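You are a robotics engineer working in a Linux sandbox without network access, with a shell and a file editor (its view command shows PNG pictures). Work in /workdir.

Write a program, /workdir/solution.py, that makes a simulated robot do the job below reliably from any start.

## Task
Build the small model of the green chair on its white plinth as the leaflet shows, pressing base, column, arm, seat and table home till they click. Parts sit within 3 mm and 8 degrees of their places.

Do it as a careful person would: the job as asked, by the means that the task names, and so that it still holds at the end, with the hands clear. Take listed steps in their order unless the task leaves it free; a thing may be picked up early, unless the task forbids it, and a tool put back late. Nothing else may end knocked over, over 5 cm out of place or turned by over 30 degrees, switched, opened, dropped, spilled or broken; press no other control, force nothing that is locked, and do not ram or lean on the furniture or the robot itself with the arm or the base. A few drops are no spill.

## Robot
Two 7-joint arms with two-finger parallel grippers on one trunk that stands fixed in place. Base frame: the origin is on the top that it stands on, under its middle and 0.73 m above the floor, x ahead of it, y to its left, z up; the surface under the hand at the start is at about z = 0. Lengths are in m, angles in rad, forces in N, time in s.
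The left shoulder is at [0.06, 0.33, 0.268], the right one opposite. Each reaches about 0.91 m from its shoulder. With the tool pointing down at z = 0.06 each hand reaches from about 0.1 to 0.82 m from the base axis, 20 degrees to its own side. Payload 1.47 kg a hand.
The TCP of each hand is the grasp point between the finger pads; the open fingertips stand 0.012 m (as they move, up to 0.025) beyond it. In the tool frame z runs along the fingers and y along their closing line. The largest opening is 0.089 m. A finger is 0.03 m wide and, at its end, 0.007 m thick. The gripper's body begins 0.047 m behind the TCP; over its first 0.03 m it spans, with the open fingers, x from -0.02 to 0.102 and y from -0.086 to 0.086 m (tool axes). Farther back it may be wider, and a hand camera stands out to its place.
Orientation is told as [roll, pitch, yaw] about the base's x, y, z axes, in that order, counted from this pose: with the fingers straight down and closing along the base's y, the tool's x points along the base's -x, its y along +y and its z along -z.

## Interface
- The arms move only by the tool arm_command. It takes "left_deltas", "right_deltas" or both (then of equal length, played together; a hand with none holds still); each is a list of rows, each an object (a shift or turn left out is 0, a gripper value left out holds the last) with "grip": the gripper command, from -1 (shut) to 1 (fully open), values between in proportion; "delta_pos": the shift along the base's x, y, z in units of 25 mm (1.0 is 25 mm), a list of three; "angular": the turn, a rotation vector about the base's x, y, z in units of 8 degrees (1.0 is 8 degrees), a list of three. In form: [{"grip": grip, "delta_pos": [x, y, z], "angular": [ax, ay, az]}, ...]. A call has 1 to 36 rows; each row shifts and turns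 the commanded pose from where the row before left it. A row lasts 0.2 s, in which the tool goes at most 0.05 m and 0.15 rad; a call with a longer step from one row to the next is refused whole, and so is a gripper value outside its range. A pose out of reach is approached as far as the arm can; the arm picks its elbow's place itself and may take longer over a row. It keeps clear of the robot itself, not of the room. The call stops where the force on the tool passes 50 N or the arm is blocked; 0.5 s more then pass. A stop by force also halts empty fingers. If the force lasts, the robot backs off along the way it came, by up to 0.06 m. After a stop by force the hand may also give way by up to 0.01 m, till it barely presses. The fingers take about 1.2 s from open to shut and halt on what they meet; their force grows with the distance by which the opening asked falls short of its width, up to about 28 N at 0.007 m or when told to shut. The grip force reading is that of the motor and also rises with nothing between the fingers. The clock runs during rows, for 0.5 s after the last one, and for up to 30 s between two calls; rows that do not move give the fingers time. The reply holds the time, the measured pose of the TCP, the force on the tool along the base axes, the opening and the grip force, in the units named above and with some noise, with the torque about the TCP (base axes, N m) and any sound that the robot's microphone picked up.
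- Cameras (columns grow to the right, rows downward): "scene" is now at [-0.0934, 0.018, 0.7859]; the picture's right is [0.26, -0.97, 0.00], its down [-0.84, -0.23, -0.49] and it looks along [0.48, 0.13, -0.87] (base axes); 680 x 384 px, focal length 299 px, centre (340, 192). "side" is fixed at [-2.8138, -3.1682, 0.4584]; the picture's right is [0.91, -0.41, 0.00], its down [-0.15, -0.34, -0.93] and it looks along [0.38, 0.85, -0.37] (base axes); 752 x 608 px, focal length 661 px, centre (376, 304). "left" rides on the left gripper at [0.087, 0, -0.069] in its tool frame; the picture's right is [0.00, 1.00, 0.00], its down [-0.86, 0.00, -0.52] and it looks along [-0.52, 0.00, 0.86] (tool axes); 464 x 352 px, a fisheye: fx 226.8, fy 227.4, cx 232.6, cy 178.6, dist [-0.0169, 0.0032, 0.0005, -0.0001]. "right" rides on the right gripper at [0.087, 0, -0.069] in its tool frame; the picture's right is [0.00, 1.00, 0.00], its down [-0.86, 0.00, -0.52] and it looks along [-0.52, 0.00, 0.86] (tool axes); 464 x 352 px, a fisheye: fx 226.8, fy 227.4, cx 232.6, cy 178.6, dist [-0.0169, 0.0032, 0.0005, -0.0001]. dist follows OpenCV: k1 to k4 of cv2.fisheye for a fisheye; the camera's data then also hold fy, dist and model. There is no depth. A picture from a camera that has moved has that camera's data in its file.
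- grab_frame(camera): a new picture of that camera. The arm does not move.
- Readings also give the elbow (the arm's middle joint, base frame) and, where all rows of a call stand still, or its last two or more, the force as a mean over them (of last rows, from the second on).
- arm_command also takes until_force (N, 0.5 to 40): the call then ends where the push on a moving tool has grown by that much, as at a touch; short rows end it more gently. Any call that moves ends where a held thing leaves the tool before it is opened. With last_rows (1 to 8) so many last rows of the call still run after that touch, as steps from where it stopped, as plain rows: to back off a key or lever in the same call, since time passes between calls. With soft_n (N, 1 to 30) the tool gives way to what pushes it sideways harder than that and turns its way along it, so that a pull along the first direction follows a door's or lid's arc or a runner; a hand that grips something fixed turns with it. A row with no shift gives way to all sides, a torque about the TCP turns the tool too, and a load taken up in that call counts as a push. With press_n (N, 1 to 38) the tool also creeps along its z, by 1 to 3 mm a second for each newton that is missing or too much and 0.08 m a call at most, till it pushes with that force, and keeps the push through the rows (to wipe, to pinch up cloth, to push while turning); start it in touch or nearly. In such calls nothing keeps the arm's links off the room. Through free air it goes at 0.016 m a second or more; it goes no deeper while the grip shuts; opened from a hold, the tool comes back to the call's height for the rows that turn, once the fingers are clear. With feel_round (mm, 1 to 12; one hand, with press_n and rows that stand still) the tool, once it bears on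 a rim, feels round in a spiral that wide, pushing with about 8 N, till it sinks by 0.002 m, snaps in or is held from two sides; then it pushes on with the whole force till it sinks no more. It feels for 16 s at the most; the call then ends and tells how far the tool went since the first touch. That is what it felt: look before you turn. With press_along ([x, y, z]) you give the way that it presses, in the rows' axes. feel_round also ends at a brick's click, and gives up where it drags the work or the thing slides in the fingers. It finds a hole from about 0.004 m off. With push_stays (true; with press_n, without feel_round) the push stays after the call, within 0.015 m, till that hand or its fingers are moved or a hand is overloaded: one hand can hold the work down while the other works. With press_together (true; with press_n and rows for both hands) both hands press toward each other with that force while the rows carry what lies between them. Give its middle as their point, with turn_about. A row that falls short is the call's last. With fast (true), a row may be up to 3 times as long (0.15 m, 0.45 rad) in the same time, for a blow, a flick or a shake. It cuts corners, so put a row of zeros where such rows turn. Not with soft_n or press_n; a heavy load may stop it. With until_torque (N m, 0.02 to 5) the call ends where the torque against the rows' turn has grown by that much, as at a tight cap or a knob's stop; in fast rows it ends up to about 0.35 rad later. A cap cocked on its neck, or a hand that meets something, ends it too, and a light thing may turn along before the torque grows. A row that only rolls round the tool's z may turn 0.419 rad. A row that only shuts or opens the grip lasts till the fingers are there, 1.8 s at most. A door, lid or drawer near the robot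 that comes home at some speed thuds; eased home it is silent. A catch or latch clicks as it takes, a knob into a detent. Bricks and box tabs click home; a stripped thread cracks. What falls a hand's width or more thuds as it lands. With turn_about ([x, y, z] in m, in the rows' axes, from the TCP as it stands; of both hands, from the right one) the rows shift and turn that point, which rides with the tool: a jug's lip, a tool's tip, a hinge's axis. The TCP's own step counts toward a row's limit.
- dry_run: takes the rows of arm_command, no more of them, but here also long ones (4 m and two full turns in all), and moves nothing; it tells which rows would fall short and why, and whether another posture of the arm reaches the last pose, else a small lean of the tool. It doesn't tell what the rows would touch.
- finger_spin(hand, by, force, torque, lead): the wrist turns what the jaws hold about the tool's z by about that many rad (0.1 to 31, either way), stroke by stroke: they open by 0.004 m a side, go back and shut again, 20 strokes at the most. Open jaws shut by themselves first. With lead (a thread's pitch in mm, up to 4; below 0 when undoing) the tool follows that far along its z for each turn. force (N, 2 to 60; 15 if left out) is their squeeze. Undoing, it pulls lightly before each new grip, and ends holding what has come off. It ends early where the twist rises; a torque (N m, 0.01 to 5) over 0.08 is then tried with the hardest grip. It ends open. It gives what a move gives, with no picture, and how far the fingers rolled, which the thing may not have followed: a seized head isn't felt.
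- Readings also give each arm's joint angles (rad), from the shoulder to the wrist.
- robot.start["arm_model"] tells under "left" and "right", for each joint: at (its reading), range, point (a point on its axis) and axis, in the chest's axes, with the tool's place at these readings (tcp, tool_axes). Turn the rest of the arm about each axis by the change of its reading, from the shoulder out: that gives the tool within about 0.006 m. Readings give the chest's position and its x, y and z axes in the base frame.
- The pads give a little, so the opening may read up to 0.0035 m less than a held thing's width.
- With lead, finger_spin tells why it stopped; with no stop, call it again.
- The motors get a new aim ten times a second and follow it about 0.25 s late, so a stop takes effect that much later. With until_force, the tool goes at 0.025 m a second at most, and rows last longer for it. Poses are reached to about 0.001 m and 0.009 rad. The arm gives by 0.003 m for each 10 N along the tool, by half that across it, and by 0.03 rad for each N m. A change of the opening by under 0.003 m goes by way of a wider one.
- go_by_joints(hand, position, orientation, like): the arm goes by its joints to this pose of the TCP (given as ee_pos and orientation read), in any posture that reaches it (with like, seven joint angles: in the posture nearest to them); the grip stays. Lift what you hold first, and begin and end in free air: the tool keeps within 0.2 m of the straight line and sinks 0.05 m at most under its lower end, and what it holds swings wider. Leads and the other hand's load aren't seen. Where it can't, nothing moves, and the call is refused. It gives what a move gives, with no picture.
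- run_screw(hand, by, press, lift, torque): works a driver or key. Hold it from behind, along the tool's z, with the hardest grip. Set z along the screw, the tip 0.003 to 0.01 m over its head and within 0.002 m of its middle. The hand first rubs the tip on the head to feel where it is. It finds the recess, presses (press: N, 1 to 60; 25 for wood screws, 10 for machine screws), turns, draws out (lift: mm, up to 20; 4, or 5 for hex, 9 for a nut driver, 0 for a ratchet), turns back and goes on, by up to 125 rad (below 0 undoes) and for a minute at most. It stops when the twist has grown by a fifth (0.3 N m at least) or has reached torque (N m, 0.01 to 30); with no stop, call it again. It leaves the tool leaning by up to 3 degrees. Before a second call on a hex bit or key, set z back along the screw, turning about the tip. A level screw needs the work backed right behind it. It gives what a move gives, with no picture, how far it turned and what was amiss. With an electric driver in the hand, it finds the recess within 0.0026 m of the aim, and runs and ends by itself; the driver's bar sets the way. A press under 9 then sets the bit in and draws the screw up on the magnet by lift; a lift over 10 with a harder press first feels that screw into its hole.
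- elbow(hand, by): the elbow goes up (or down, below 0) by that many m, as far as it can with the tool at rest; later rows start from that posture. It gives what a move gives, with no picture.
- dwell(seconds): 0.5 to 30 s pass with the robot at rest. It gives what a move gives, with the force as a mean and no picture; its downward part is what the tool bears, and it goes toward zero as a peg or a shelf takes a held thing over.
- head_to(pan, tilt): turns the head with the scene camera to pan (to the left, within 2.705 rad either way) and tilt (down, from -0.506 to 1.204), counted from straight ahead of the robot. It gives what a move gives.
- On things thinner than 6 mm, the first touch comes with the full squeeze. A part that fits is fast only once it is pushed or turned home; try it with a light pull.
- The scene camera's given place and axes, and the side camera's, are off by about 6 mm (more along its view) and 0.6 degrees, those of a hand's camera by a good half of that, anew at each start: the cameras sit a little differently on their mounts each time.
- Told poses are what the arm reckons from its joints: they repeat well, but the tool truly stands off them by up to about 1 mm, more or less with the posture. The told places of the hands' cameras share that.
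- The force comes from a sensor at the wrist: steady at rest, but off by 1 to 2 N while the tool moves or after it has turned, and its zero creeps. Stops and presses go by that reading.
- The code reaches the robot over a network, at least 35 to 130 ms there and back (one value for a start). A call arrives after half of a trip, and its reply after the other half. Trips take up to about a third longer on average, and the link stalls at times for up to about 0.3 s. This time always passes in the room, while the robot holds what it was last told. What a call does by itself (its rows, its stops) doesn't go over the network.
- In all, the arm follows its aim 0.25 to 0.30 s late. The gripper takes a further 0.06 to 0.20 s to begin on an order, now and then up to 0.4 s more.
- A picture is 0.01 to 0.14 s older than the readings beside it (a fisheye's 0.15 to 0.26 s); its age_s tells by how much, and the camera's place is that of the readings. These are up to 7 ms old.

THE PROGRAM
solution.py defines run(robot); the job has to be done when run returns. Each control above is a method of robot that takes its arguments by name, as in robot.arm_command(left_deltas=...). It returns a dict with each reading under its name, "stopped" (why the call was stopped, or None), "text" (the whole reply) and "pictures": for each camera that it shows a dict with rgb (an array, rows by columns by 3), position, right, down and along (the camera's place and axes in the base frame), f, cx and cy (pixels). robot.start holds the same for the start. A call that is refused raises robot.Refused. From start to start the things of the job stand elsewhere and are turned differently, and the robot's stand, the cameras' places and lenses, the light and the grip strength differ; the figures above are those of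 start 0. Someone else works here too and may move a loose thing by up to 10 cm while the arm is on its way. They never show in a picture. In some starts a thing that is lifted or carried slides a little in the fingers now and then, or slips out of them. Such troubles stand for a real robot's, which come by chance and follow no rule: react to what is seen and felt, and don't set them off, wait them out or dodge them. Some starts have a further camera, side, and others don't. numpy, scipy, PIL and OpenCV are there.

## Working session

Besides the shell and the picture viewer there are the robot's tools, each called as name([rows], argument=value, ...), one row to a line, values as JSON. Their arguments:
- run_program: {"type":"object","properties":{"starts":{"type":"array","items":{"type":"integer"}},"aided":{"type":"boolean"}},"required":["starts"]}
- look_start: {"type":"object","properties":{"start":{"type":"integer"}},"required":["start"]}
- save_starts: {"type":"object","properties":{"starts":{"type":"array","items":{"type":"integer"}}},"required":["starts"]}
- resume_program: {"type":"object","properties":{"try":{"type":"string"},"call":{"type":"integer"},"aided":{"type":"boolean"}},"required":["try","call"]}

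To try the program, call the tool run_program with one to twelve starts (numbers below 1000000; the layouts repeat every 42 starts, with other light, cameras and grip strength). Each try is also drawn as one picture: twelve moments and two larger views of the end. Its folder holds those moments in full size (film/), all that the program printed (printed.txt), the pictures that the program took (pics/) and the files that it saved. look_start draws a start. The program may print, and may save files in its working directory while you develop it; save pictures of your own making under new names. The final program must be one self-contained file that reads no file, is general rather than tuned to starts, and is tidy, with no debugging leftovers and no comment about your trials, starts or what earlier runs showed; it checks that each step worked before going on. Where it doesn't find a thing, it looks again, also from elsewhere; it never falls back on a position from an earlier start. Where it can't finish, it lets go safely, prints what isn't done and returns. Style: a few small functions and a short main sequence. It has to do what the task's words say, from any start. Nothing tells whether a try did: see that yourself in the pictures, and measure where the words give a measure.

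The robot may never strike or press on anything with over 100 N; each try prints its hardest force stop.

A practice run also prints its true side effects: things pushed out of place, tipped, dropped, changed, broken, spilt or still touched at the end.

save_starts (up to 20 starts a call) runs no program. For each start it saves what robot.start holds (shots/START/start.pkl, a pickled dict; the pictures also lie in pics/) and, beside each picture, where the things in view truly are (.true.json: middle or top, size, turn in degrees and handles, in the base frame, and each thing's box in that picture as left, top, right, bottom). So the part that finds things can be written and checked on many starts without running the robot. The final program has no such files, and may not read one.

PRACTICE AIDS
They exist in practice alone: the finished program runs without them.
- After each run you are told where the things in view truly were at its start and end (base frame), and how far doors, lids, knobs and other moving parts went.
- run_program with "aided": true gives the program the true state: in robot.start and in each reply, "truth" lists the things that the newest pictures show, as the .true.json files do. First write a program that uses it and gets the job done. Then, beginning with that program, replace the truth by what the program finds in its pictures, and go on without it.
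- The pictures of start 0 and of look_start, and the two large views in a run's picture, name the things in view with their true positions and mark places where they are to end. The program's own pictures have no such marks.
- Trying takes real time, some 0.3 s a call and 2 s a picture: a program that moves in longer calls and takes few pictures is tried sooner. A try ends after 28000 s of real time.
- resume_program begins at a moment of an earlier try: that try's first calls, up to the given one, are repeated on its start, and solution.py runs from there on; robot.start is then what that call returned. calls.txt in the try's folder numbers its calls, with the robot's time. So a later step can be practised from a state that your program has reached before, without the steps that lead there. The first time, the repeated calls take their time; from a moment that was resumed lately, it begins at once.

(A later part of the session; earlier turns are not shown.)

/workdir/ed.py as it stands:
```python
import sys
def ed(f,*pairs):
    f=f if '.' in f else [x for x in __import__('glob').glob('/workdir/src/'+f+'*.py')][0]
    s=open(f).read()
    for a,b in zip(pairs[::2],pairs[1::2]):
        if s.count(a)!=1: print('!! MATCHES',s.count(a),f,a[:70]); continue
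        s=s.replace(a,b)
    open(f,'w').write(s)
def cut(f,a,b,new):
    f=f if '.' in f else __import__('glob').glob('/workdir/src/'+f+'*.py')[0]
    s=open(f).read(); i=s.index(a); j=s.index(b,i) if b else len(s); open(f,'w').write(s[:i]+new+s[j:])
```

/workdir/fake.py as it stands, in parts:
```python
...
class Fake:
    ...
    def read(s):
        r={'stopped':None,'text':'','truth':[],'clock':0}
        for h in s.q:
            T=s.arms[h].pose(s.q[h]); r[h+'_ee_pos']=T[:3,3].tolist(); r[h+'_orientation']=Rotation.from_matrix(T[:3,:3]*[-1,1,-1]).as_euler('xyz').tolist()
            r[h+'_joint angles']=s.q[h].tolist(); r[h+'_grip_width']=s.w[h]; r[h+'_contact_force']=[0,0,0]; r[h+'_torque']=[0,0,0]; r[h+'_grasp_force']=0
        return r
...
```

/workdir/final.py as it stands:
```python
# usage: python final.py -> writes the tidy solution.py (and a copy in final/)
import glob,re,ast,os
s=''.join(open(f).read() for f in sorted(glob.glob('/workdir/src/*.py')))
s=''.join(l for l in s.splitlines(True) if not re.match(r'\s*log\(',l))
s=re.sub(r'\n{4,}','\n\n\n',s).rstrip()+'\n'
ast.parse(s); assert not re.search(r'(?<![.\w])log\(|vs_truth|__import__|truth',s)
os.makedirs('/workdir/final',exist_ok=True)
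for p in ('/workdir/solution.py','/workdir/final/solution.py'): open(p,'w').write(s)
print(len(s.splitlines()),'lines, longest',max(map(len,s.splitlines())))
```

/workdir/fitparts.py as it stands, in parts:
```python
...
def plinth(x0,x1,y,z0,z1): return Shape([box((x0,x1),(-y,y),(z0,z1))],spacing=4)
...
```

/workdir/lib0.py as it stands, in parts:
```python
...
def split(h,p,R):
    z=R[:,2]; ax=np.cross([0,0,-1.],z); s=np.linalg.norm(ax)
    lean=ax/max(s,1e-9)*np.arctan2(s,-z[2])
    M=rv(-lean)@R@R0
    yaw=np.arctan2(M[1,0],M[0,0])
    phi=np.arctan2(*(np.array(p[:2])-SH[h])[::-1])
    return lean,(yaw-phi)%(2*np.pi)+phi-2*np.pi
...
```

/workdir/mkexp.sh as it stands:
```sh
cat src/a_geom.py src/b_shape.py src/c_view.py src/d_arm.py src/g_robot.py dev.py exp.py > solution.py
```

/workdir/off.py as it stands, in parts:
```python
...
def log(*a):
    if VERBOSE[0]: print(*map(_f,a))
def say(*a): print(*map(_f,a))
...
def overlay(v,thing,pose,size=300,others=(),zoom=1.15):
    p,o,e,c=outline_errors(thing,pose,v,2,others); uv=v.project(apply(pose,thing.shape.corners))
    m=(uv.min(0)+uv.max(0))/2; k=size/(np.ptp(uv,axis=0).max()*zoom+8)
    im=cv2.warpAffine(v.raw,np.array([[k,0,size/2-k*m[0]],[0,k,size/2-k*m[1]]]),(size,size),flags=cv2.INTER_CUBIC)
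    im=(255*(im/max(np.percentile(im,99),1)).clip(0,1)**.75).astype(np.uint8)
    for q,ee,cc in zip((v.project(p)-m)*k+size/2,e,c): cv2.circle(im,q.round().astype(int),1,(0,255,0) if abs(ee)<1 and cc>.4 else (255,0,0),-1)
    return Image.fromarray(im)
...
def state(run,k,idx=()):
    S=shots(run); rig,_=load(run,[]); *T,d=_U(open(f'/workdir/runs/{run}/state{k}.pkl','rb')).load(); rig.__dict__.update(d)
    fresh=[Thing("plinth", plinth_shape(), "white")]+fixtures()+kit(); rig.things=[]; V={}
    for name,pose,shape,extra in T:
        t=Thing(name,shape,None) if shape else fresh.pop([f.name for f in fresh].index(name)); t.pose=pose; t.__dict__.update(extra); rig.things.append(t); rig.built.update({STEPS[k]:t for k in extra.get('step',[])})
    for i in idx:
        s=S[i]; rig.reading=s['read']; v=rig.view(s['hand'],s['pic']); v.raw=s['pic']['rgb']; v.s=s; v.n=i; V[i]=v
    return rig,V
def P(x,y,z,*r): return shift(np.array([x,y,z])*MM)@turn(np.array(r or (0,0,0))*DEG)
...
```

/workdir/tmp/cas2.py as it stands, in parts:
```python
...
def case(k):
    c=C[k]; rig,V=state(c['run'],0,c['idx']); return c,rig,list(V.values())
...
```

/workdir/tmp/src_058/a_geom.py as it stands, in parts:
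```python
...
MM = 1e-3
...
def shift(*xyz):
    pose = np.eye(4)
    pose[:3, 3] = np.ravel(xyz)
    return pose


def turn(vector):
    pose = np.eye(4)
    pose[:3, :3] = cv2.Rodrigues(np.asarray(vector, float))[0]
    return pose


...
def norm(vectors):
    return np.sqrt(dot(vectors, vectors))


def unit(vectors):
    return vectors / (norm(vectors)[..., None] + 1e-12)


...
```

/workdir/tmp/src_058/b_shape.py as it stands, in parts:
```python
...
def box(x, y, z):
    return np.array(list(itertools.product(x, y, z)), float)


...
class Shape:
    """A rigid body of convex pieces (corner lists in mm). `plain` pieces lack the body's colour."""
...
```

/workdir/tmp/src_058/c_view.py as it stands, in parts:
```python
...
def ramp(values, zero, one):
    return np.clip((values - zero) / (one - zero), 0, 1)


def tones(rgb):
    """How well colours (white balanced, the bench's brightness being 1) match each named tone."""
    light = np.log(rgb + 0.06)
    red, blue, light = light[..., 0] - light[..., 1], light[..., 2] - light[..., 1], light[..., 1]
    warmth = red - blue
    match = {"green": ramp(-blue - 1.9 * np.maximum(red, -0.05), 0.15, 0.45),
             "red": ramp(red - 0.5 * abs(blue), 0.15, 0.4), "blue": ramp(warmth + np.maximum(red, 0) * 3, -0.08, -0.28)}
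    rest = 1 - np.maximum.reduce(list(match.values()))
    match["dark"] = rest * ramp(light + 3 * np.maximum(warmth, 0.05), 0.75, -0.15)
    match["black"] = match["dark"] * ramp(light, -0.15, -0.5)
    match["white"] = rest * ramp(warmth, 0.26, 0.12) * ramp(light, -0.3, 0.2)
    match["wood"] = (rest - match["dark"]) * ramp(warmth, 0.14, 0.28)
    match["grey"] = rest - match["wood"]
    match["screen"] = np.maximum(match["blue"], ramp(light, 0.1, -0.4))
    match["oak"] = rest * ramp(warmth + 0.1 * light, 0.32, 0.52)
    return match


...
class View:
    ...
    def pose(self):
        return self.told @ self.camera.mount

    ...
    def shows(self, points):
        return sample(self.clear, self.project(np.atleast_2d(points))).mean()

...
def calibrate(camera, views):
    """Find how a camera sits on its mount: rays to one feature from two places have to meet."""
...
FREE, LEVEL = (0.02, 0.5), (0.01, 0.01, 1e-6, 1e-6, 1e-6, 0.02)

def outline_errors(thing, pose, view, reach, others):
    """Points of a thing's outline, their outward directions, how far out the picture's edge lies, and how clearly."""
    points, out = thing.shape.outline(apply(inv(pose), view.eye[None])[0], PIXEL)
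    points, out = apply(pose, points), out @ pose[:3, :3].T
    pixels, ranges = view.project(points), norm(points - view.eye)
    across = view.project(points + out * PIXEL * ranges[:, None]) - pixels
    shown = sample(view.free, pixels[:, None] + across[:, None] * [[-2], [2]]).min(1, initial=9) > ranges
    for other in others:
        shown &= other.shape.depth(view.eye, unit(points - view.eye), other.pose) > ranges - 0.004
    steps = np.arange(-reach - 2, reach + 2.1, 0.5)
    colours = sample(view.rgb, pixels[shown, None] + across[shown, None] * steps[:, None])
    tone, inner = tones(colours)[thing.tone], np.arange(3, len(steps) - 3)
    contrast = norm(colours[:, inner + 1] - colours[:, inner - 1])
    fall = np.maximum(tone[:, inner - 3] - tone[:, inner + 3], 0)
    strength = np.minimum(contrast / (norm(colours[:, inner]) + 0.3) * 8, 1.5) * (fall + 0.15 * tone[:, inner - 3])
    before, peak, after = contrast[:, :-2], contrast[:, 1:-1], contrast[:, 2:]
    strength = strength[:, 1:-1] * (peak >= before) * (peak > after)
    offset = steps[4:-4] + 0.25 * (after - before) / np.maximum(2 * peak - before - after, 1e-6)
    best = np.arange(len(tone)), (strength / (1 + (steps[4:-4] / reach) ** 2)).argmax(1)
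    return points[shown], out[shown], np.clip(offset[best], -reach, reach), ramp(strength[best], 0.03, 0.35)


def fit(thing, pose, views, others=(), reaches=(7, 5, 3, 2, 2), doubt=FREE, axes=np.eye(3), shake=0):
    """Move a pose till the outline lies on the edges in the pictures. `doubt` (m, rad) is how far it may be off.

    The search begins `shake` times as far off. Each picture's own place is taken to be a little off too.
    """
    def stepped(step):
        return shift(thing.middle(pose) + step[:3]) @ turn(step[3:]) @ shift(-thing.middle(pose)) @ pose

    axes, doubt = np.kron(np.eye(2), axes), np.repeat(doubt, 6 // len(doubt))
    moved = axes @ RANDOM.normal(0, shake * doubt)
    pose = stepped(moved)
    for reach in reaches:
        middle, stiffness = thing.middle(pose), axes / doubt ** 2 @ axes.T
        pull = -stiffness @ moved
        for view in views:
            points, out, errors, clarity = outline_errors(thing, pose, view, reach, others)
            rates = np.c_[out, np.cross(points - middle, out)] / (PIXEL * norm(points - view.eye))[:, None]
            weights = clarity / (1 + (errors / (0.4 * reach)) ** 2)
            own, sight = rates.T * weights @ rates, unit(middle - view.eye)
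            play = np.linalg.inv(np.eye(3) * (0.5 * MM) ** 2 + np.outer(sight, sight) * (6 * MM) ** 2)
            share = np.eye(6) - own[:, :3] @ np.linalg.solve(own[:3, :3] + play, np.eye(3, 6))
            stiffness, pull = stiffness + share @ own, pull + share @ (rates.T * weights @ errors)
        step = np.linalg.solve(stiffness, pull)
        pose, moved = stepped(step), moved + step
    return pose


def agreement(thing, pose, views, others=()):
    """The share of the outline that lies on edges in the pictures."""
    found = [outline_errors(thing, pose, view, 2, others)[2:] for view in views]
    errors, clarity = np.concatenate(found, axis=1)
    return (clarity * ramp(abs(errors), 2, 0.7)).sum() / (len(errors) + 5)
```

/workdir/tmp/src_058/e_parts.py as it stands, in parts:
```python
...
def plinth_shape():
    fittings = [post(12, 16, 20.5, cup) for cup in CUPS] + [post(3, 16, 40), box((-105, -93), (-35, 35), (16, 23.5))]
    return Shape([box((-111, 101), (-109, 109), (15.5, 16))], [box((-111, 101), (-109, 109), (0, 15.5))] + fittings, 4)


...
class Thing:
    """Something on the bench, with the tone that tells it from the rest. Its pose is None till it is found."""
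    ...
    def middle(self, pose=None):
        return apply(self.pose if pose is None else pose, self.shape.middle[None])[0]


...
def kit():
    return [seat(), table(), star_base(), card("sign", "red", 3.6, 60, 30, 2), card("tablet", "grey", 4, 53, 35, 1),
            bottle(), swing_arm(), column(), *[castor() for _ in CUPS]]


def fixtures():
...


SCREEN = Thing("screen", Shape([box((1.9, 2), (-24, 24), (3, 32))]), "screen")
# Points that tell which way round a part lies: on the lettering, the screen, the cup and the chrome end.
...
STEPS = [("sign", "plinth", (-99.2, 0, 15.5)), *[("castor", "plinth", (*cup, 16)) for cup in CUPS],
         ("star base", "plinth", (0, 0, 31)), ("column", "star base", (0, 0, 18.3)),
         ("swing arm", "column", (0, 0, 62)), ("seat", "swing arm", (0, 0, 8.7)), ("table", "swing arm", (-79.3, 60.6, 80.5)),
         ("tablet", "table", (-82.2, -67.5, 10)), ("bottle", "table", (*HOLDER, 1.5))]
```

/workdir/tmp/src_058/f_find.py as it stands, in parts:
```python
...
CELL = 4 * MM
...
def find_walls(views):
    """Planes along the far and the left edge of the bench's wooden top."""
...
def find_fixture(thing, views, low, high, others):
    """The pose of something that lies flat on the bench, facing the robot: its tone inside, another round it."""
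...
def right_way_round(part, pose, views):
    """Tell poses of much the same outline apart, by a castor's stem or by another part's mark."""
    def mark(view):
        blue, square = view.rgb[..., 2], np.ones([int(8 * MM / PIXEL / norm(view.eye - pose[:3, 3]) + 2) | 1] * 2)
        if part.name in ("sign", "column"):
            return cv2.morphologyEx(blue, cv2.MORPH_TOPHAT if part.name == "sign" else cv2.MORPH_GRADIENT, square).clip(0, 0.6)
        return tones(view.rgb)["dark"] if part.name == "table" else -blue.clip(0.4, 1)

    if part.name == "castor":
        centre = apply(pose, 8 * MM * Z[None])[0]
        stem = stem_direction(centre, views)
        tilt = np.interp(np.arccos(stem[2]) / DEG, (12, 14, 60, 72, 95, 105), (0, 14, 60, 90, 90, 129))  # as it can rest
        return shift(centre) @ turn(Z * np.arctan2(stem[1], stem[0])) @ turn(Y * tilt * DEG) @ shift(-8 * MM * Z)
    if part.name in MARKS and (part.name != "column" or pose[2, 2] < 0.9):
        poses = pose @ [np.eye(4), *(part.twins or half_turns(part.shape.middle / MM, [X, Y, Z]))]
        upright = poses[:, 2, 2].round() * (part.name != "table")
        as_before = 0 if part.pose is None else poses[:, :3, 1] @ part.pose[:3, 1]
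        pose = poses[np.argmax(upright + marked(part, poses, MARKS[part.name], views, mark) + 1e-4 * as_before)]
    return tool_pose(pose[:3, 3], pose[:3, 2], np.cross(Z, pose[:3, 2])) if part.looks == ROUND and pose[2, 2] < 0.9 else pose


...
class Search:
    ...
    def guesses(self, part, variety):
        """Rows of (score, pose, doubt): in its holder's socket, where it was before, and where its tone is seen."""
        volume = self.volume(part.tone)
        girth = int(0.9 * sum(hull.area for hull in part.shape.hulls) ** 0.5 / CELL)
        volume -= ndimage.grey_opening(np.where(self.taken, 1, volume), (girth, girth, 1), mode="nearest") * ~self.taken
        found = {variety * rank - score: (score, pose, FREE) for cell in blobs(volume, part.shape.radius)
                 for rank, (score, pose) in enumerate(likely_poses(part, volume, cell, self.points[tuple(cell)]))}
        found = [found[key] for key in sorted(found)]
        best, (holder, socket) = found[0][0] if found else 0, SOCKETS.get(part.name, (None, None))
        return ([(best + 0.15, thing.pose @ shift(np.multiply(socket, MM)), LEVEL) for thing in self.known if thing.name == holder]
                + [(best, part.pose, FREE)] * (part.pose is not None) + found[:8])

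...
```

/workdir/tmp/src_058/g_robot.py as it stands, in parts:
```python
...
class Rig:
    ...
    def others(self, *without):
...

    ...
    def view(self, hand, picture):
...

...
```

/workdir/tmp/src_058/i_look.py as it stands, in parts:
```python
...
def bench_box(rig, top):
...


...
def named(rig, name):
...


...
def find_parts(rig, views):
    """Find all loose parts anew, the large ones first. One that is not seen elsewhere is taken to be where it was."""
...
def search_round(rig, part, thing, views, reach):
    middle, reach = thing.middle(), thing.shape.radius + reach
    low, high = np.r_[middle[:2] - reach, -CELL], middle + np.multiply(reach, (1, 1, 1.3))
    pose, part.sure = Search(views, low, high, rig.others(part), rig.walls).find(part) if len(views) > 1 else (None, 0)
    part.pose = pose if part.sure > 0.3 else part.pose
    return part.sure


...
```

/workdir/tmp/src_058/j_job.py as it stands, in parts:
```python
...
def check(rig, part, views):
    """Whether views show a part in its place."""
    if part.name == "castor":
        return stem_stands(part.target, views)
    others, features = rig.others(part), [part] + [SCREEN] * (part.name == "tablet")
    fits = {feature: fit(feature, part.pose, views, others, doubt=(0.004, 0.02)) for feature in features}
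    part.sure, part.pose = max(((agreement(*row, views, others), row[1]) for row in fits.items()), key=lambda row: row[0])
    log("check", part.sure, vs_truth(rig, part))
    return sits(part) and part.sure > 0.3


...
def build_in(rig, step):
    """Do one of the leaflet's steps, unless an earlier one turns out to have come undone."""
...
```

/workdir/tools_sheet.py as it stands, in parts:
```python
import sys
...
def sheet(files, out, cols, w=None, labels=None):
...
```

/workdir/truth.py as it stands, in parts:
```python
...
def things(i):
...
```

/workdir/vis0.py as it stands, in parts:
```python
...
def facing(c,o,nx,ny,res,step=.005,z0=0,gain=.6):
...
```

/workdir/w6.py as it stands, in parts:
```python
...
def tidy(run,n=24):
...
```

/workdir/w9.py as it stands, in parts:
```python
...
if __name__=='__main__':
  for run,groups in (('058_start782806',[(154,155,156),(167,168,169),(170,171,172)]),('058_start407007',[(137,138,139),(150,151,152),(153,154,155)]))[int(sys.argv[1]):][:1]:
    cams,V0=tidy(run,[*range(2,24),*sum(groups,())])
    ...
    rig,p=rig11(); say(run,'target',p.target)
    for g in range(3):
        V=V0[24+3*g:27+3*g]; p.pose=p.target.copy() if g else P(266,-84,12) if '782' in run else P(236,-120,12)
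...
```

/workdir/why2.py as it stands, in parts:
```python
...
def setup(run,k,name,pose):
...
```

```bash
cd /workdir && cat > e.py <<'E'
from ed import *
ed('c','''    match["screen"] =''','''    match["pale"] = match["grey"] - match["dark"]
    match["screen"] =''')
ed('c','''def outline_errors(thing, pose, view, reach, others):
    """Points of a thing's outline,''','''def outline_errors(thing, pose, view, reach, others):
    """The edge errors of a thing; the tablet is known by its pale case and, from the front, by its screen."""
    features = (CASE, SCREEN)[:1 + (unit(view.eye - pose[:3, 3]) @ pose[:3, 0] > 0.2)] if thing.name == "tablet" else [thing]
    return [np.concatenate(rows) for rows in zip(*[edge_errors(feature, pose, view, reach, others) for feature in features])]


def edge_errors(thing, pose, view, reach, others):
    """Points of a thing's outline,''')
ed('e','''SCREEN = Thing(''','''CASE = Thing("case", Shape([box((-2, 2), (-26.5, 26.5), (0, 35))]), "pale")
SCREEN = Thing(''')
ed('f','''-blue.clip(0.4, 1)''','''0.4 - view.rgb[..., 0].clip(0.2, 0.6)''')
ed('j','''    others, features = rig.others(part), [part] + [SCREEN] * (part.name == "tablet")
    fits = {feature: fit(feature, part.pose, views, others, doubt=(0.004, 0.02)) for feature in features}
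    part.sure, part.pose = max(((agreement(*row, views, others), row[1]) for row in fits.items()), key=lambda row: row[0])
''','''    part.pose = fit(part, part.pose, views, rig.others(part), doubt=(0.004, 0.02))
    part.sure = agreement(part, part.pose, views, rig.others(part))
''')
ed('i','''np.r_[middle[:2] - reach, -CELL], middle''','''np.r_[middle[:2] - reach, max(middle[2] - 2 * reach, -CELL)], middle''')
E
python e.py; export OMP_NUM_THREADS=1; python w11.py 0 > tmp/o0 2>&1 & python w11.py 1 > tmp/o1 2>&1; wait; cat tmp/o0 tmp/o1 | cut -c1-150 | tail -50; grep -n "def outline" -A22 src/b_shape.py
```

```text
04618 way +-++ ++++ +++ hand -0.2 -0.1 0.1 0.47 check True [-1.1 -0.5 -1.3] 0.50 1 pick 0.76
04620 way ++++ ++++ +++ hand -0.1 -0.0 0.2 0.57 check True [-1.7  0.5 -1. ] 0.49 3 pick 0.85
0471 way ++++ ++++ +++ hand -1.5 -1.4 -1.3 0.55 check True [-1.4 -1.2 -1.2] 0.50 1 pick 0.86
04714 way ++++ ++++ +++ hand -0.8 -0.7 -0.6 0.50 check True [ 0.3 -0.9  1.5] 0.32 1 pick 0.86
04726 way ++++ ++++ +++ hand 0.8 0.9 1.0 0.43 check True [0.8 0.3 0.5] 0.38 2 pick 0.70
04740 way +-++ +-++ +++ hand -1.1 -1.0 -0.9 0.66 check True [-1.6 -1.4  0.1] 0.49 2 pick 0.81
04813 way ++-+ +-++ +++ hand -1.1 -1.0 -0.9 0.49 check True [-0.5 -1.5 -0.8] 0.60 1 pick 0.74
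0486 way ++-+ ++++ +++ hand 0.1 0.1 0.3 0.49 check True [-0.2 -0.3 -0.9] 0.77 0 pick 0.52
04915 way ++-+ ++++ +++ hand 0.1 0.2 0.3 0.42 check True [-0.7 -0.2 -0.1] 0.54 2 pick 0.83
04927 way ++++ ++++ ++- hand -0.6 -0.5 -0.4 0.50 check True [-0.4  0.4 -2.2] 0.54 1 pick 0.84
04931 way ++++ +-++ +++ hand -2.4 -2.3 -2.2 0.55 check True [-1.7 -0.4 -0.3] 0.62 2 pick 0.86
05033 way ++++ +-++ +++ hand -0.4 -0.3 -0.2 0.52 check True [-0.5 -0.5  0.1] 0.63 1 pick 0.61
05036 way +-++ ++++ +++ hand 0.1 0.3 0.5 0.38 check True [-0.  -0.6 -0.9] 0.53 1 pick 0.80
05329 way ++++ +-++ +++ hand -0.6 -0.5 -0.4 0.52 check True [-0.5 -1.2 -1.3] 0.53 2 pick 0.86
05441 way ++-+ +-++ +++ hand -0.3 -0.1 -0.0 0.56 check True [-0.1 -0.1 -1.4] 0.62 1 pick 0.76
05450 way ++++ ++++ +++ hand -0.6 -0.6 -0.5 0.49 check True [-0.6 -1.4 -1.7] 0.48 1 pick 0.85
05481 way ++++ ++++ +++ hand -1.1 -1.0 -0.8 0.49 check True [-1.3  0.3 -1.2] 0.75 1 pick 0.73
04611 way ++++ ++++ +++ hand 0.5 0.7 1.0 0.34 check True [-0.9 -0.9 -0.6] 0.47 2 pick 0.72
04617 way ++++ ++++ +++ hand 0.4 0.9 1.1 0.38 check True [-0.9 -0.4 -1.3] 0.49 1 pick 0.64
04622 way ++++ ++++ +++ hand -0.7 -0.7 -0.6 0.61 check True [-0.6 -0.3 -1. ] 0.57 1 pick 0.86
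04712 way ++++ ++++ +++ hand -0.1 -0.0 0.0 0.63 check True [-0.8 -0.6 -0.6] 0.67 2 pick 0.82
0472 way +++- ++++ +++ hand 0.3 0.4 0.5 0.56 check True [-0.3  1.3  0.6] 0.62 2 pick 0.82
0474 way ++++ ++++ +++ hand 0.4 0.5 0.9 0.43 check True [ 0.7 -1.2 -0.1] 0.35 1 pick 0.83
0483 way ++++ ++++ +++ hand 0.2 0.3 0.3 0.57 check True [-0.3 -0.3 -0.6] 0.74 0 pick 0.77
0485 way ++++ ++++ +++ hand 0.1 0.3 0.3 0.52 check True [-0.8 -1.4 -0.7] 0.56 0 pick 0.85
0489 way +++- ++++ +++ hand -0.3 -0.2 0.0 0.31 check True [-0.8 -0.4 -0. ] 0.67 0 pick 0.82
04921 way +++- ++++ +++ hand -0.7 -0.6 -0.5 0.47 check True [-0.5 -0.8  0.8] 0.38 2 pick 0.75
04924 way ++++ +-++ +++ hand -1.5 -1.5 -0.9 0.43 check True [-0.5 -0.7  0.6] 0.50 1 pick 0.79
04930 way ++++ ++++ +++ hand 0.5 0.5 0.6 0.60 check True [-1.3 -0.5 -1.5] 0.48 2 pick 0.86
05028 way ++++ ++++ +++ hand -0.8 -0.7 -0.6 0.61 check True [ 0.1 -0.9 -1.4] 0.73 0 pick 0.88
05032 way ++++ ++++ +++ hand -0.7 -0.6 -0.6 0.54 check True [-0.8 -0.2 -0.6] 0.56 1 pick 0.84
05037 way ++++ +-++ +++ hand -1.0 -0.9 -0.8 0.49 check True [-1.   0.3  0.7] 0.82 0 pick 0.80
05232 way ++++ ++++ +++ hand -0.8 -0.6 -0.5 0.50 check True [-1.  -0.4 -1.3] 0.50 1 pick 0.77
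05438 way ++++ --++ +++ hand -1.0 0.5 1.9 0.29 check True [ 0.3 -0.2 -0.2] 0.42 1 pick 0.76
05449 way ++++ ++++ +++ hand 1.5 1.6 1.7 0.51 check True [-0.3 -0.7 -1.4] 0.56 0 pick 0.84
05452 way +++- ++++ +++ hand 0.0 0.2 0.3 0.55 check True [-0.1 -0.2  0. ] 0.38 2 pick 0.74
05484 way ++++ ++++ +++ hand -0.3 -0.2 -0.1 0.44 check True [-1.1 -0.2 -0.7] 0.47 2 pick 0.65
92:    def outline(self, eye, pixel):
93-        """Points of the outline seen from an eye, and the outward direction at each."""
94-        point, edge, n1, n2 = self.edges.transpose(1, 0, 2)
95-        rim = dot(point - eye, n1) * dot(point - eye, n2) < 0
96-        point, out = point[rim], unit(np.cross(edge[rim], point[rim] - eye))
97-        out *= np.sign(dot(out, (n1 + n2)[rim]))[:, None]
98-        for step in (0.4, 2.5):
99-            free = np.isinf(self.depth(eye, unit(point - eye) + out * pixel * step))
100-            point, out = point[free], out[free]
101-        return point, out
102-
103-
104-def fingertip(opening):
105-    """How far the fingertips stand beyond the TCP."""
106-    return np.interp(opening, [0, 0.03, 0.06, 0.089], [0.0245, 0.0245, 0.0205, 0.012])
107-
108-
109-@functools.cache
110-def gripper_shape(opening_mm):
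111-    """The gripper without the very tips of its fingers, which may come to touch what a part lies on."""
112-    half, tip = opening_mm / 2, fingertip(opening_mm * MM) / MM - 1.5
113-    knuckle = np.interp(opening_mm, [0, 30, 89], [-36, -44, -62])
114-    finger = [np.r_[box((-15, 15), (half, half + 7), [tip]), box((-15, 15), (half, half + 13), (tip - 42, tip - 12))],
```

```bash
cd /workdir && cat > e.py <<'E'
from ed import *
s=open('src/c_view.py').read()
a,b=s.index('def outline_errors'),s.index('def edge_errors'); s=s[:a]+s[b:].replace('def edge_errors','def outline_errors')
open('src/c_view.py','w').write(s)
ed('c','''def fit(thing''','''def outlines(thing, pose, view, reach, others):
    """The errors of each outline that a thing shows. The tablet has its pale case and, from the front, its screen."""
    features = (CASE, SCREEN)[:1 + (unit(view.eye - pose[:3, 3]) @ pose[:3, 0] > 0.2)] if thing.name == "tablet" else [thing]
    return [outline_errors(feature, pose, view, reach, others) for feature in features]


def fit(thing''')
ed('c','''clarity = outline_errors(thing, pose, view, reach, others)''','''clarity = map(np.concatenate, zip(*outlines(thing, pose, view, reach, others)))''')
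ed('c','''    found = [outline_errors(thing, pose, view, 2, others)[2:] for view in views]
    errors, clarity = np.concatenate(found, axis=1)
    return (clarity * ramp(abs(errors), 2, 0.7)).sum() / (len(errors) + 5)
''','''    shares = [[clarity * ramp(abs(errors), 2, 0.7) for *_, errors, clarity in outlines(thing, pose, view, 2, others)] for view in views]
    best = np.concatenate([max(row, key=np.sum) for row in shares])
    return best.sum() / (len(best) + 5)
''')
ed('f','''        return tones(view.rgb)["dark"] if part.name == "table" else 0.4 - view.rgb[..., 0].clip(0.2, 0.6)
''','''        if part.name == "tablet":
            return (0.4 - view.rgb[..., 0].clip(0.2, 0.6)) * float(unit(view.eye - pose[:3, 3]) @ pose[:3, 0]) ** 2
        return tones(view.rgb)["dark"]
''')
ed('f','1e-4 * as_before','0.002 * as_before')
ed('j','''    part.sure = agreement(part, part.pose, views, rig.others(part))
''','''    if part.name == "tablet":
        part.pose = right_way_round(part, part.pose, views)
    part.sure = agreement(part, part.pose, views, rig.others(part))
''')
E
python e.py; export OMP_NUM_THREADS=1; sed -i 's/(167,168,169),(170,171,172)/(161,162,163),(164,165,166),(167,168,169)/; s/(150,151,152),(153,154,155)/(144,145,146),(147,148,149),(150,151,152)/; s/for g in range(3)/for g in range(4)/' w9.py
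(python w11.py 0; python w9.py 0) > tmp/o0 2>&1 & (python w11.py 1; python w9.py 1) > tmp/o1 2>&1; wait; cat tmp/o0 tmp/o1 | grep ' way ' | awk '{printf "%s%s%s h%s c%s p%s; ", substr($3,1,1),substr($4,1,1),substr($5,1,1),$10,$(NF-3),$NF}' | fold -w 200; echo; grep -c False tmp/o0 tmp/o1; cat tmp/o0 tmp/o1 | grep -v ' way ' | cut -c1-170
```

```text
+++ h0.73 c0.76 p0.83; +++ h0.80 c0.70 p0.86; +++ h0.86 c0.85 p0.86; +++ h0.85 c0.55 p0.86; +++ h0.60 c0.59 p0.72; +++ h0.90 c0.66 p0.85; +++ h0.80 c0.71 p0.85; +++ h0.83 c0.77 p0.61; +++ h0.68 c0.65 
p0.87; +++ h0.62 c0.73 p0.84; +++ h0.87 c0.78 p0.86; +++ h0.83 c0.80 p0.82; +++ h0.66 c0.77 p0.87; +++ h0.76 c0.73 p0.89; +++ h0.90 c0.88 p0.81; +++ h0.80 c0.82 p0.88; +++ h0.86 c0.77 p0.75; +++ h0.58
 c0.70 p0.75; +++ h0.64 c0.80 p0.74; +++ h0.91 c0.70 p0.86; +++ h0.88 c0.77 p0.85; +++ h0.83 c0.78 p0.83; +++ h0.63 c0.61 p0.87; +++ h0.89 c0.74 p0.84; +++ h0.85 c0.81 p0.87; +++ h0.53 c0.74 p0.82; ++
+ h0.87 c0.54 p0.86; +++ h0.66 c0.69 p0.86; +++ h0.87 c0.70 p0.86; +++ h0.87 c0.83 p0.88; +++ h0.78 c0.74 p0.84; +++ h0.88 c0.82 p0.81; +++ h0.74 c0.81 p0.79; +-+ h0.29 c0.61 p0.79; +++ h0.82 c0.55 p0
.89; +++ h0.82 c0.54 p0.74; +++ h0.72 c0.75 p0.66; 
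tmp/o0:0
tmp/o1:0
058_start782806 target <[248.4, 98.4, 200.9] [-0.0, -0.0, -0.2]>
tablet 0.7873 0.7127 <[265.3, -83.9, 12.0] [-0.0, -0.0, 1.2]> 0.6373 0.7629 <[264.8, -83.9, 13.0] [0.1, 1.0, 1.3]>
  found <[265.3, -83.9, 12.0] [-0.0, 0.0, 1.4]> 0.7127 [[0.01, -0.13, 0.09], [0.15, 0.07, 0.07], [-0.11, 0.03, 0.12]]
tablet 0.3068 0.5682 <[246.7, 96.3, 201.2] [-0.1, -0.7, -1.4]> 0.3033 0.5682 <[246.7, 96.3, 201.2] [-0.1, -0.7, -1.4]>
  found <[246.7, 96.3, 201.2] [-1.0, 0.2, 178.6]> 0.5682 [[-0.03, -0.2, 0.1], [0.14, -0.11, 0.05], [0.0, -0.22, 0.17]]
tablet 0.2373 0.599 <[274.6, -79.7, 12.0] [-0.0, -0.0, 0.5]> 0.2325 0.599 <[274.6, -79.7, 12.0] [-0.0, -0.0, 0.5]>
  found <[274.6, -79.7, 12.0] [0.0, -0.0, -179.5]> 0.599 [[0.18, 0.18, 0.31], [0.12, 0.0, 0.31], [0.2, 0.1, 0.35]]
tablet 0.7413 0.5047 <[246.3, 97.0, 201.6] [-0.9, -0.5, -1.1]> 0.6604 0.5047 <[246.3, 97.0, 201.6] [-0.9, -0.5, -1.1]>
  found <[246.3, 97.0, 201.6] [-0.7, 1.5, 178.9]> 0.5047 [[-0.02, -0.12, 0.07], [-0.12, -0.08, 0.07], [0.12, -0.02, 0.07]]
058_start407007 target <[248.4, 98.4, 200.9] [-0.0, -0.0, -0.2]>
tablet 0.6761 0.7574 <[238.2, -120.1, 12.6] [0.0, -1.2, 0.5]> 0.8261 0.05802 <[278.2, -84.1, 12.0] [-0.0, -0.0, -0.4]>
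  found <[238.2, -120.0, 12.0] [0.0, -1.2, 0.5]> 0.7574 [[-0.04, 0.1, 0.14], [0.12, -0.07, 0.07], [-0.02, -0.09, 0.13]]
tablet 0.1323 0.7547 <[246.1, 93.3, 205.1] [-5.8, 1.3, -0.6]> 0.2823 0.3333 <[278.0, -85.6, 12.0] [-0.0, -0.0, -0.4]>
  found <[246.1, 93.3, 205.1] [-5.8, 1.3, -0.6]> 0.7547 [[0.18, -0.07, 0.05], [0.1, -0.23, 0.08], [0.18, -0.12, 0.14]]
tablet 0.07349 0.752 <[246.3, 93.3, 204.7] [-6.0, 0.5, -0.3]> 0.06757 0.5115 <[222.8, 197.2, 177.8] [66.0, -72.7, 108.1]>
  found <[246.3, 93.3, 204.7] [-6.0, 0.5, -0.3]> 0.752 [[0.23, 0.03, 0.11], [0.08, -0.25, 0.12], [0.25, -0.06, 0.07]]
tablet 0.7553 0.7344 <[247.0, 92.9, 205.3] [-6.4, -0.6, -0.2]> 0.9053 0 <[278.0, -85.6, 12.0] [-0.0, -0.0, -0.4]>
  found <[247.0, 92.9, 205.3] [-6.4, -0.6, -0.2]> 0.7344 [[-0.12, 0.01, 0.14], [0.09, 0.1, 0.12], [0.07, -0.1, 0.12]]
```

```bash
cd /workdir && cat > e.py <<'E'
from ed import *
ed('f','''        return ([(best + 0.15, thing.pose @ shift(np.multiply(socket, MM)), LEVEL) for thing in self.known if thing.name == holder]
                + [(best''','''        sockets = [thing.pose @ shift(np.multiply(socket, MM)) for thing in self.known if thing.name == holder]
        return ([(best + 0.15, pose, LEVEL) for pose in sockets if norm(self.points - pose[:3, 3]).min() < CELL]
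                + [(best''')
E
python e.py; cat > w5.py <<'E'
from why2 import *
for run in ('053_start29','054_start41','048_start9'):
  for rel in (P(-1,-5,4,-6,0,0),P(0,0,0,0,0,180)):
    if not os.path.exists(f'runs/{run}/state0.pkl'): continue
    rig,p=setup(run,11,'tablet',None); p.pose=p.target@rel
    G['inspect']=lambda *a:True; G['tap_in']=lambda *a:True
    OUT.clear(); t=time.time()
    try: build_in(rig,STEPS[11])
    except Failed as e: OUT.append('STOP '+str(e))
    print(run,' | '.join(OUT),'%ds'%(time.time()-t),len(rig.built),flush=True)
E
cat > w7.py <<'E'
from w6 import *
for run in sys.argv[1:]:
    cams,V=tidy(run)
    for c in cams.values(): calibrate(c,V)
    rig,_=state('053_start29',5); rig.things=[]; rig.built={}
    rig.walls=find_walls(V); plinth=Thing("plinth", plinth_shape(), "white"); plinth.pose=find_fixture(plinth,V,(0.1,-0.5),rig.walls[:,3],[]); rig.things.append(plinth)
    low,high=bench_box(rig,0)
    for t in fixtures():
        t.pose=find_fixture(t,V,low,high-0.03*X,rig.things); rig.things.append(t)
    rig.things+=kit(); find_parts(rig,V)
    t=named(rig,'tablet'); say(run,t.pose,t.sure)
E
cat > w12.py <<'E'
from off import *
import re
for p_ in sorted(glob.glob('runs/056_*')):
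    run=os.path.basename(p_)
    if not os.path.exists(p_+'/log.txt'): continue
    k=int(sorted(glob.glob(p_+'/state*.pkl'))[0].split('state')[1][:-4]) if glob.glob(p_+'/state*.pkl') else None
    for n,rest in re.findall(r' p(\d+)\] tablet (.*)',open(p_+'/log.txt').read())[:4]:
        n=int(n); m=re.search(r'<\[(.*?)\] \[(.*?)\]>',rest); old=P(*eval(m.group(1)+','+m.group(2)))
        if k is None or abs(old[2,0])<.7: continue
        rig,V=state(run,k,range(n-3,n)); p=named(rig,'tablet'); p.pose=shift((.01,.01,0))@old@turn(Z*1.2+X*.5)
        s=search_round(rig,p,p,list(V.values()),.02); say(run,rest[:14],old,old[2,0],'->',p.pose,p.pose[2,0],s)
E
export OMP_NUM_THREADS=1; (timeout 200 python w5.py; timeout 60 python w12.py) > tmp/o0 2>&1 & timeout 200 python w7.py 058_start782806 058_start407007 057_start650063 > tmp/o1 2>&1; wait; cat tmp/o0 tmp/o1 | tail -30 | cut -c1-220
```

```text
053_start29  1s 12
053_start29  1s 12
054_start41 [no route right] 5s 12
054_start41  4s 12
048_start9  2s 12
048_start9 tablet~ 2.5l 15°/15° t0 6s | (tabl own) 9s 12
056_start126 0.8188 0.7409  <[563.8, -223.7, 1.1] [-14.2, -88.7, -13.9]> 1 -> <[530.4, -212.8, 4.6] [15.0, 93.2, -13.7]> -0.9974 0.6321
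056_start126 0.8471 0.8602  <[570.0, -221.7, 1.0] [101.5, -40.5, 102.7]> 0.9999 -> <[595.8, -245.5, 5.5] [-106.4, 43.8, 100.6]> -0.9967 0.6168
056_start152 0.8056 0.8401  <[530.7, -222.9, 1.0] [124.5, -6.9, 123.5]> 1 -> <[565.6, -226.7, 3.4] [-120.0, 3.4, 125.1]> -0.9977 0.6571
056_start156 0.8905 0.8319  <[668.5, -70.8, 6.2] [94.2, -56.0, 86.0]> 0.9961 -> <[685.3, -101.8, 2.4] [-83.5, 50.7, 94.1]> -0.9938 0.7242
058_start782806 <[265.1, -84.3, 12.0] [-0.0, -0.0, 0.9]> 0.8628
058_start407007 <[236.7, -120.9, 12.0] [-0.0, 0.0, 0.4]> 0.8873
057_start650063 <[275.1, -86.1, 12.0] [-0.0, -0.0, 0.1]> 0.8556
```

```bash
cd /workdir && sed -i 's/^import re/import re; ims=[]/' w12.py && cat >> w12.py <<'E'
        ims+=[overlay(v,CASE,p.pose,220,zoom=1.5) for v in V.values()]
sheet(ims,'tmp/a.png',6)
E
OMP_NUM_THREADS=1 python w12.py | cut -c70-220
```

```text
9]> 1 -> <[530.4, -212.8, 4.6] [15.0, 93.2, -13.7]> -0.9974 0.6321
7]> 0.9999 -> <[595.8, -245.5, 5.5] [-106.4, 43.8, 100.6]> -0.9967 0.6168
]> 1 -> <[565.6, -226.7, 3.4] [-120.0, 3.4, 125.1]> -0.9977 0.6571
 0.9961 -> <[685.3, -101.8, 2.4] [-83.5, 50.7, 94.1]> -0.9938 0.7242
```

View /workdir/tmp/a.png

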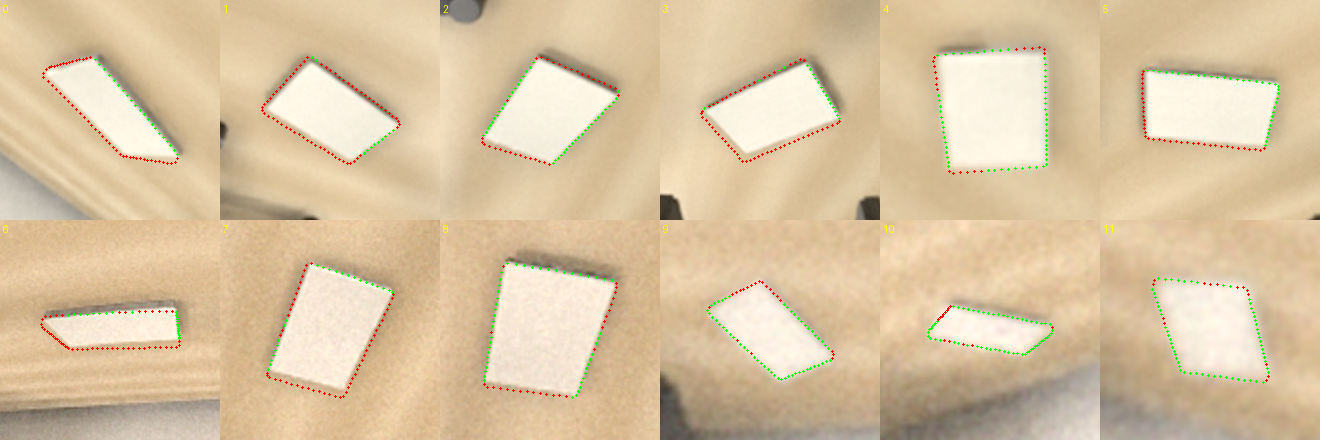

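```bash
cd /workdir && cat > e.py <<'E'
from ed import *
ed('c','''    """The errors of each outline that a thing shows. The tablet has its pale case and, from the front, its screen."""
    features = (CASE, SCREEN)[:1 + (unit(view.eye - pose[:3, 3]) @ pose[:3, 0] > 0.2)] if thing.name == "tablet" else [thing]
''','''    """The errors of each outline of a thing. The tablet shows a screen too, and up by the dark table a pale case."""
    features = [thing]
    if thing.name == "tablet":
        features = [CASE if pose[2, 3] > 0.1 else thing] + [SCREEN] * int(facing(pose, view) > 0.2)
''')
ed('c','''def outlines(''','''def facing(pose, view):
    return float(unit(view.eye - pose[:3, 3]) @ pose[:3, 0])


def outlines(''')
ed('f','float(unit(view.eye - pose[:3, 3]) @ pose[:3, 0]) ** 2','facing(pose, view) ** 2')
E
python e.py; export OMP_NUM_THREADS=1; (python w11.py 0; python w9.py 0; python w12.py | cut -c70-220) > tmp/o0 2>&1 & (python w11.py 1; python w9.py 1; python w7.py 058_start198312) > tmp/o1 2>&1; wait; cat tmp/o0 tmp/o1 | grep ' way ' | awk '{printf "%s%s p%s; ", substr($3,1,1),substr($5,1,1),$NF}' | fold -w 200; echo; grep -c False tmp/o0 tmp/o1; cat tmp/o0 tmp/o1 | grep -v ' way \|^tablet' | cut -c1-80; python final.py; rm -rf tmp/src_059; cp -r src tmp/src_059
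```

```text
++ p0.85; ++ p0.88; ++ p0.87; ++ p0.90; ++ p0.72; ++ p0.84; ++ p0.87; ++ p0.68; ++ p0.86; ++ p0.89; ++ p0.89; ++ p0.85; ++ p0.91; ++ p0.89; ++ p0.81; ++ p0.84; ++ p0.74; ++ p0.72; ++ p0.81; ++ p0.90; 
++ p0.85; ++ p0.89; ++ p0.80; ++ p0.83; ++ p0.87; ++ p0.88; ++ p0.81; ++ p0.83; ++ p0.90; ++ p0.87; ++ p0.79; ++ p0.83; ++ p0.78; ++ p0.82; ++ p0.89; ++ p0.75; ++ p0.67; 
tmp/o0:0
tmp/o1:0
058_start782806 target <[248.4, 98.4, 200.9] [-0.0, -0.0, -0.2]>
  found <[265.3, -83.9, 12.0] [-0.0, 0.0, 1.4]> 0.7111 [[0.01, -0.13, 0.09], [0.
  found <[246.7, 96.3, 201.2] [-1.0, 0.2, 178.6]> 0.5682 [[-0.03, -0.2, 0.1], [0
  found <[244.6, 98.0, 203.4] [12.0, -5.7, 173.9]> 0.3251 [[0.21, 0.0, 0.12], [0
  found <[246.3, 97.0, 201.6] [-0.7, 1.5, 178.9]> 0.5047 [[-0.02, -0.12, 0.07], 
9]> 1 -> <[530.7, -212.4, 2.2] [14.0, 89.4, -14.3]> -1 0.7255
7]> 0.9999 -> <[595.7, -245.6, 2.4] [-102.6, 40.4, 101.5]> -0.9999 0.8488
]> 1 -> <[565.3, -226.7, 2.0] [-123.6, 6.9, 124.5]> -1 0.8054
 0.9961 -> <[685.5, -101.9, 2.2] [-83.7, 50.2, 93.9]> -0.9939 0.8452
058_start407007 target <[248.4, 98.4, 200.9] [-0.0, -0.0, -0.2]>
  found <[238.1, -120.0, 12.1] [-0.0, -1.1, 0.5]> 0.732 [[-0.04, 0.1, 0.14], [0.
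  found <[246.1, 93.3, 205.1] [-5.8, 1.3, -0.6]> 0.7547 [[0.18, -0.07, 0.05], [0
  found <[246.3, 93.3, 204.7] [-6.0, 0.5, -0.3]> 0.752 [[0.23, 0.03, 0.11], [0.0
  found <[247.0, 92.9, 205.3] [-6.4, -0.6, -0.2]> 0.7344 [[-0.12, 0.01, 0.14], [
058_start198312 <[275.4, 113.9, 12.0] [-0.0, -0.0, 0.4]> 0.9405
1905 lines, longest 136
```

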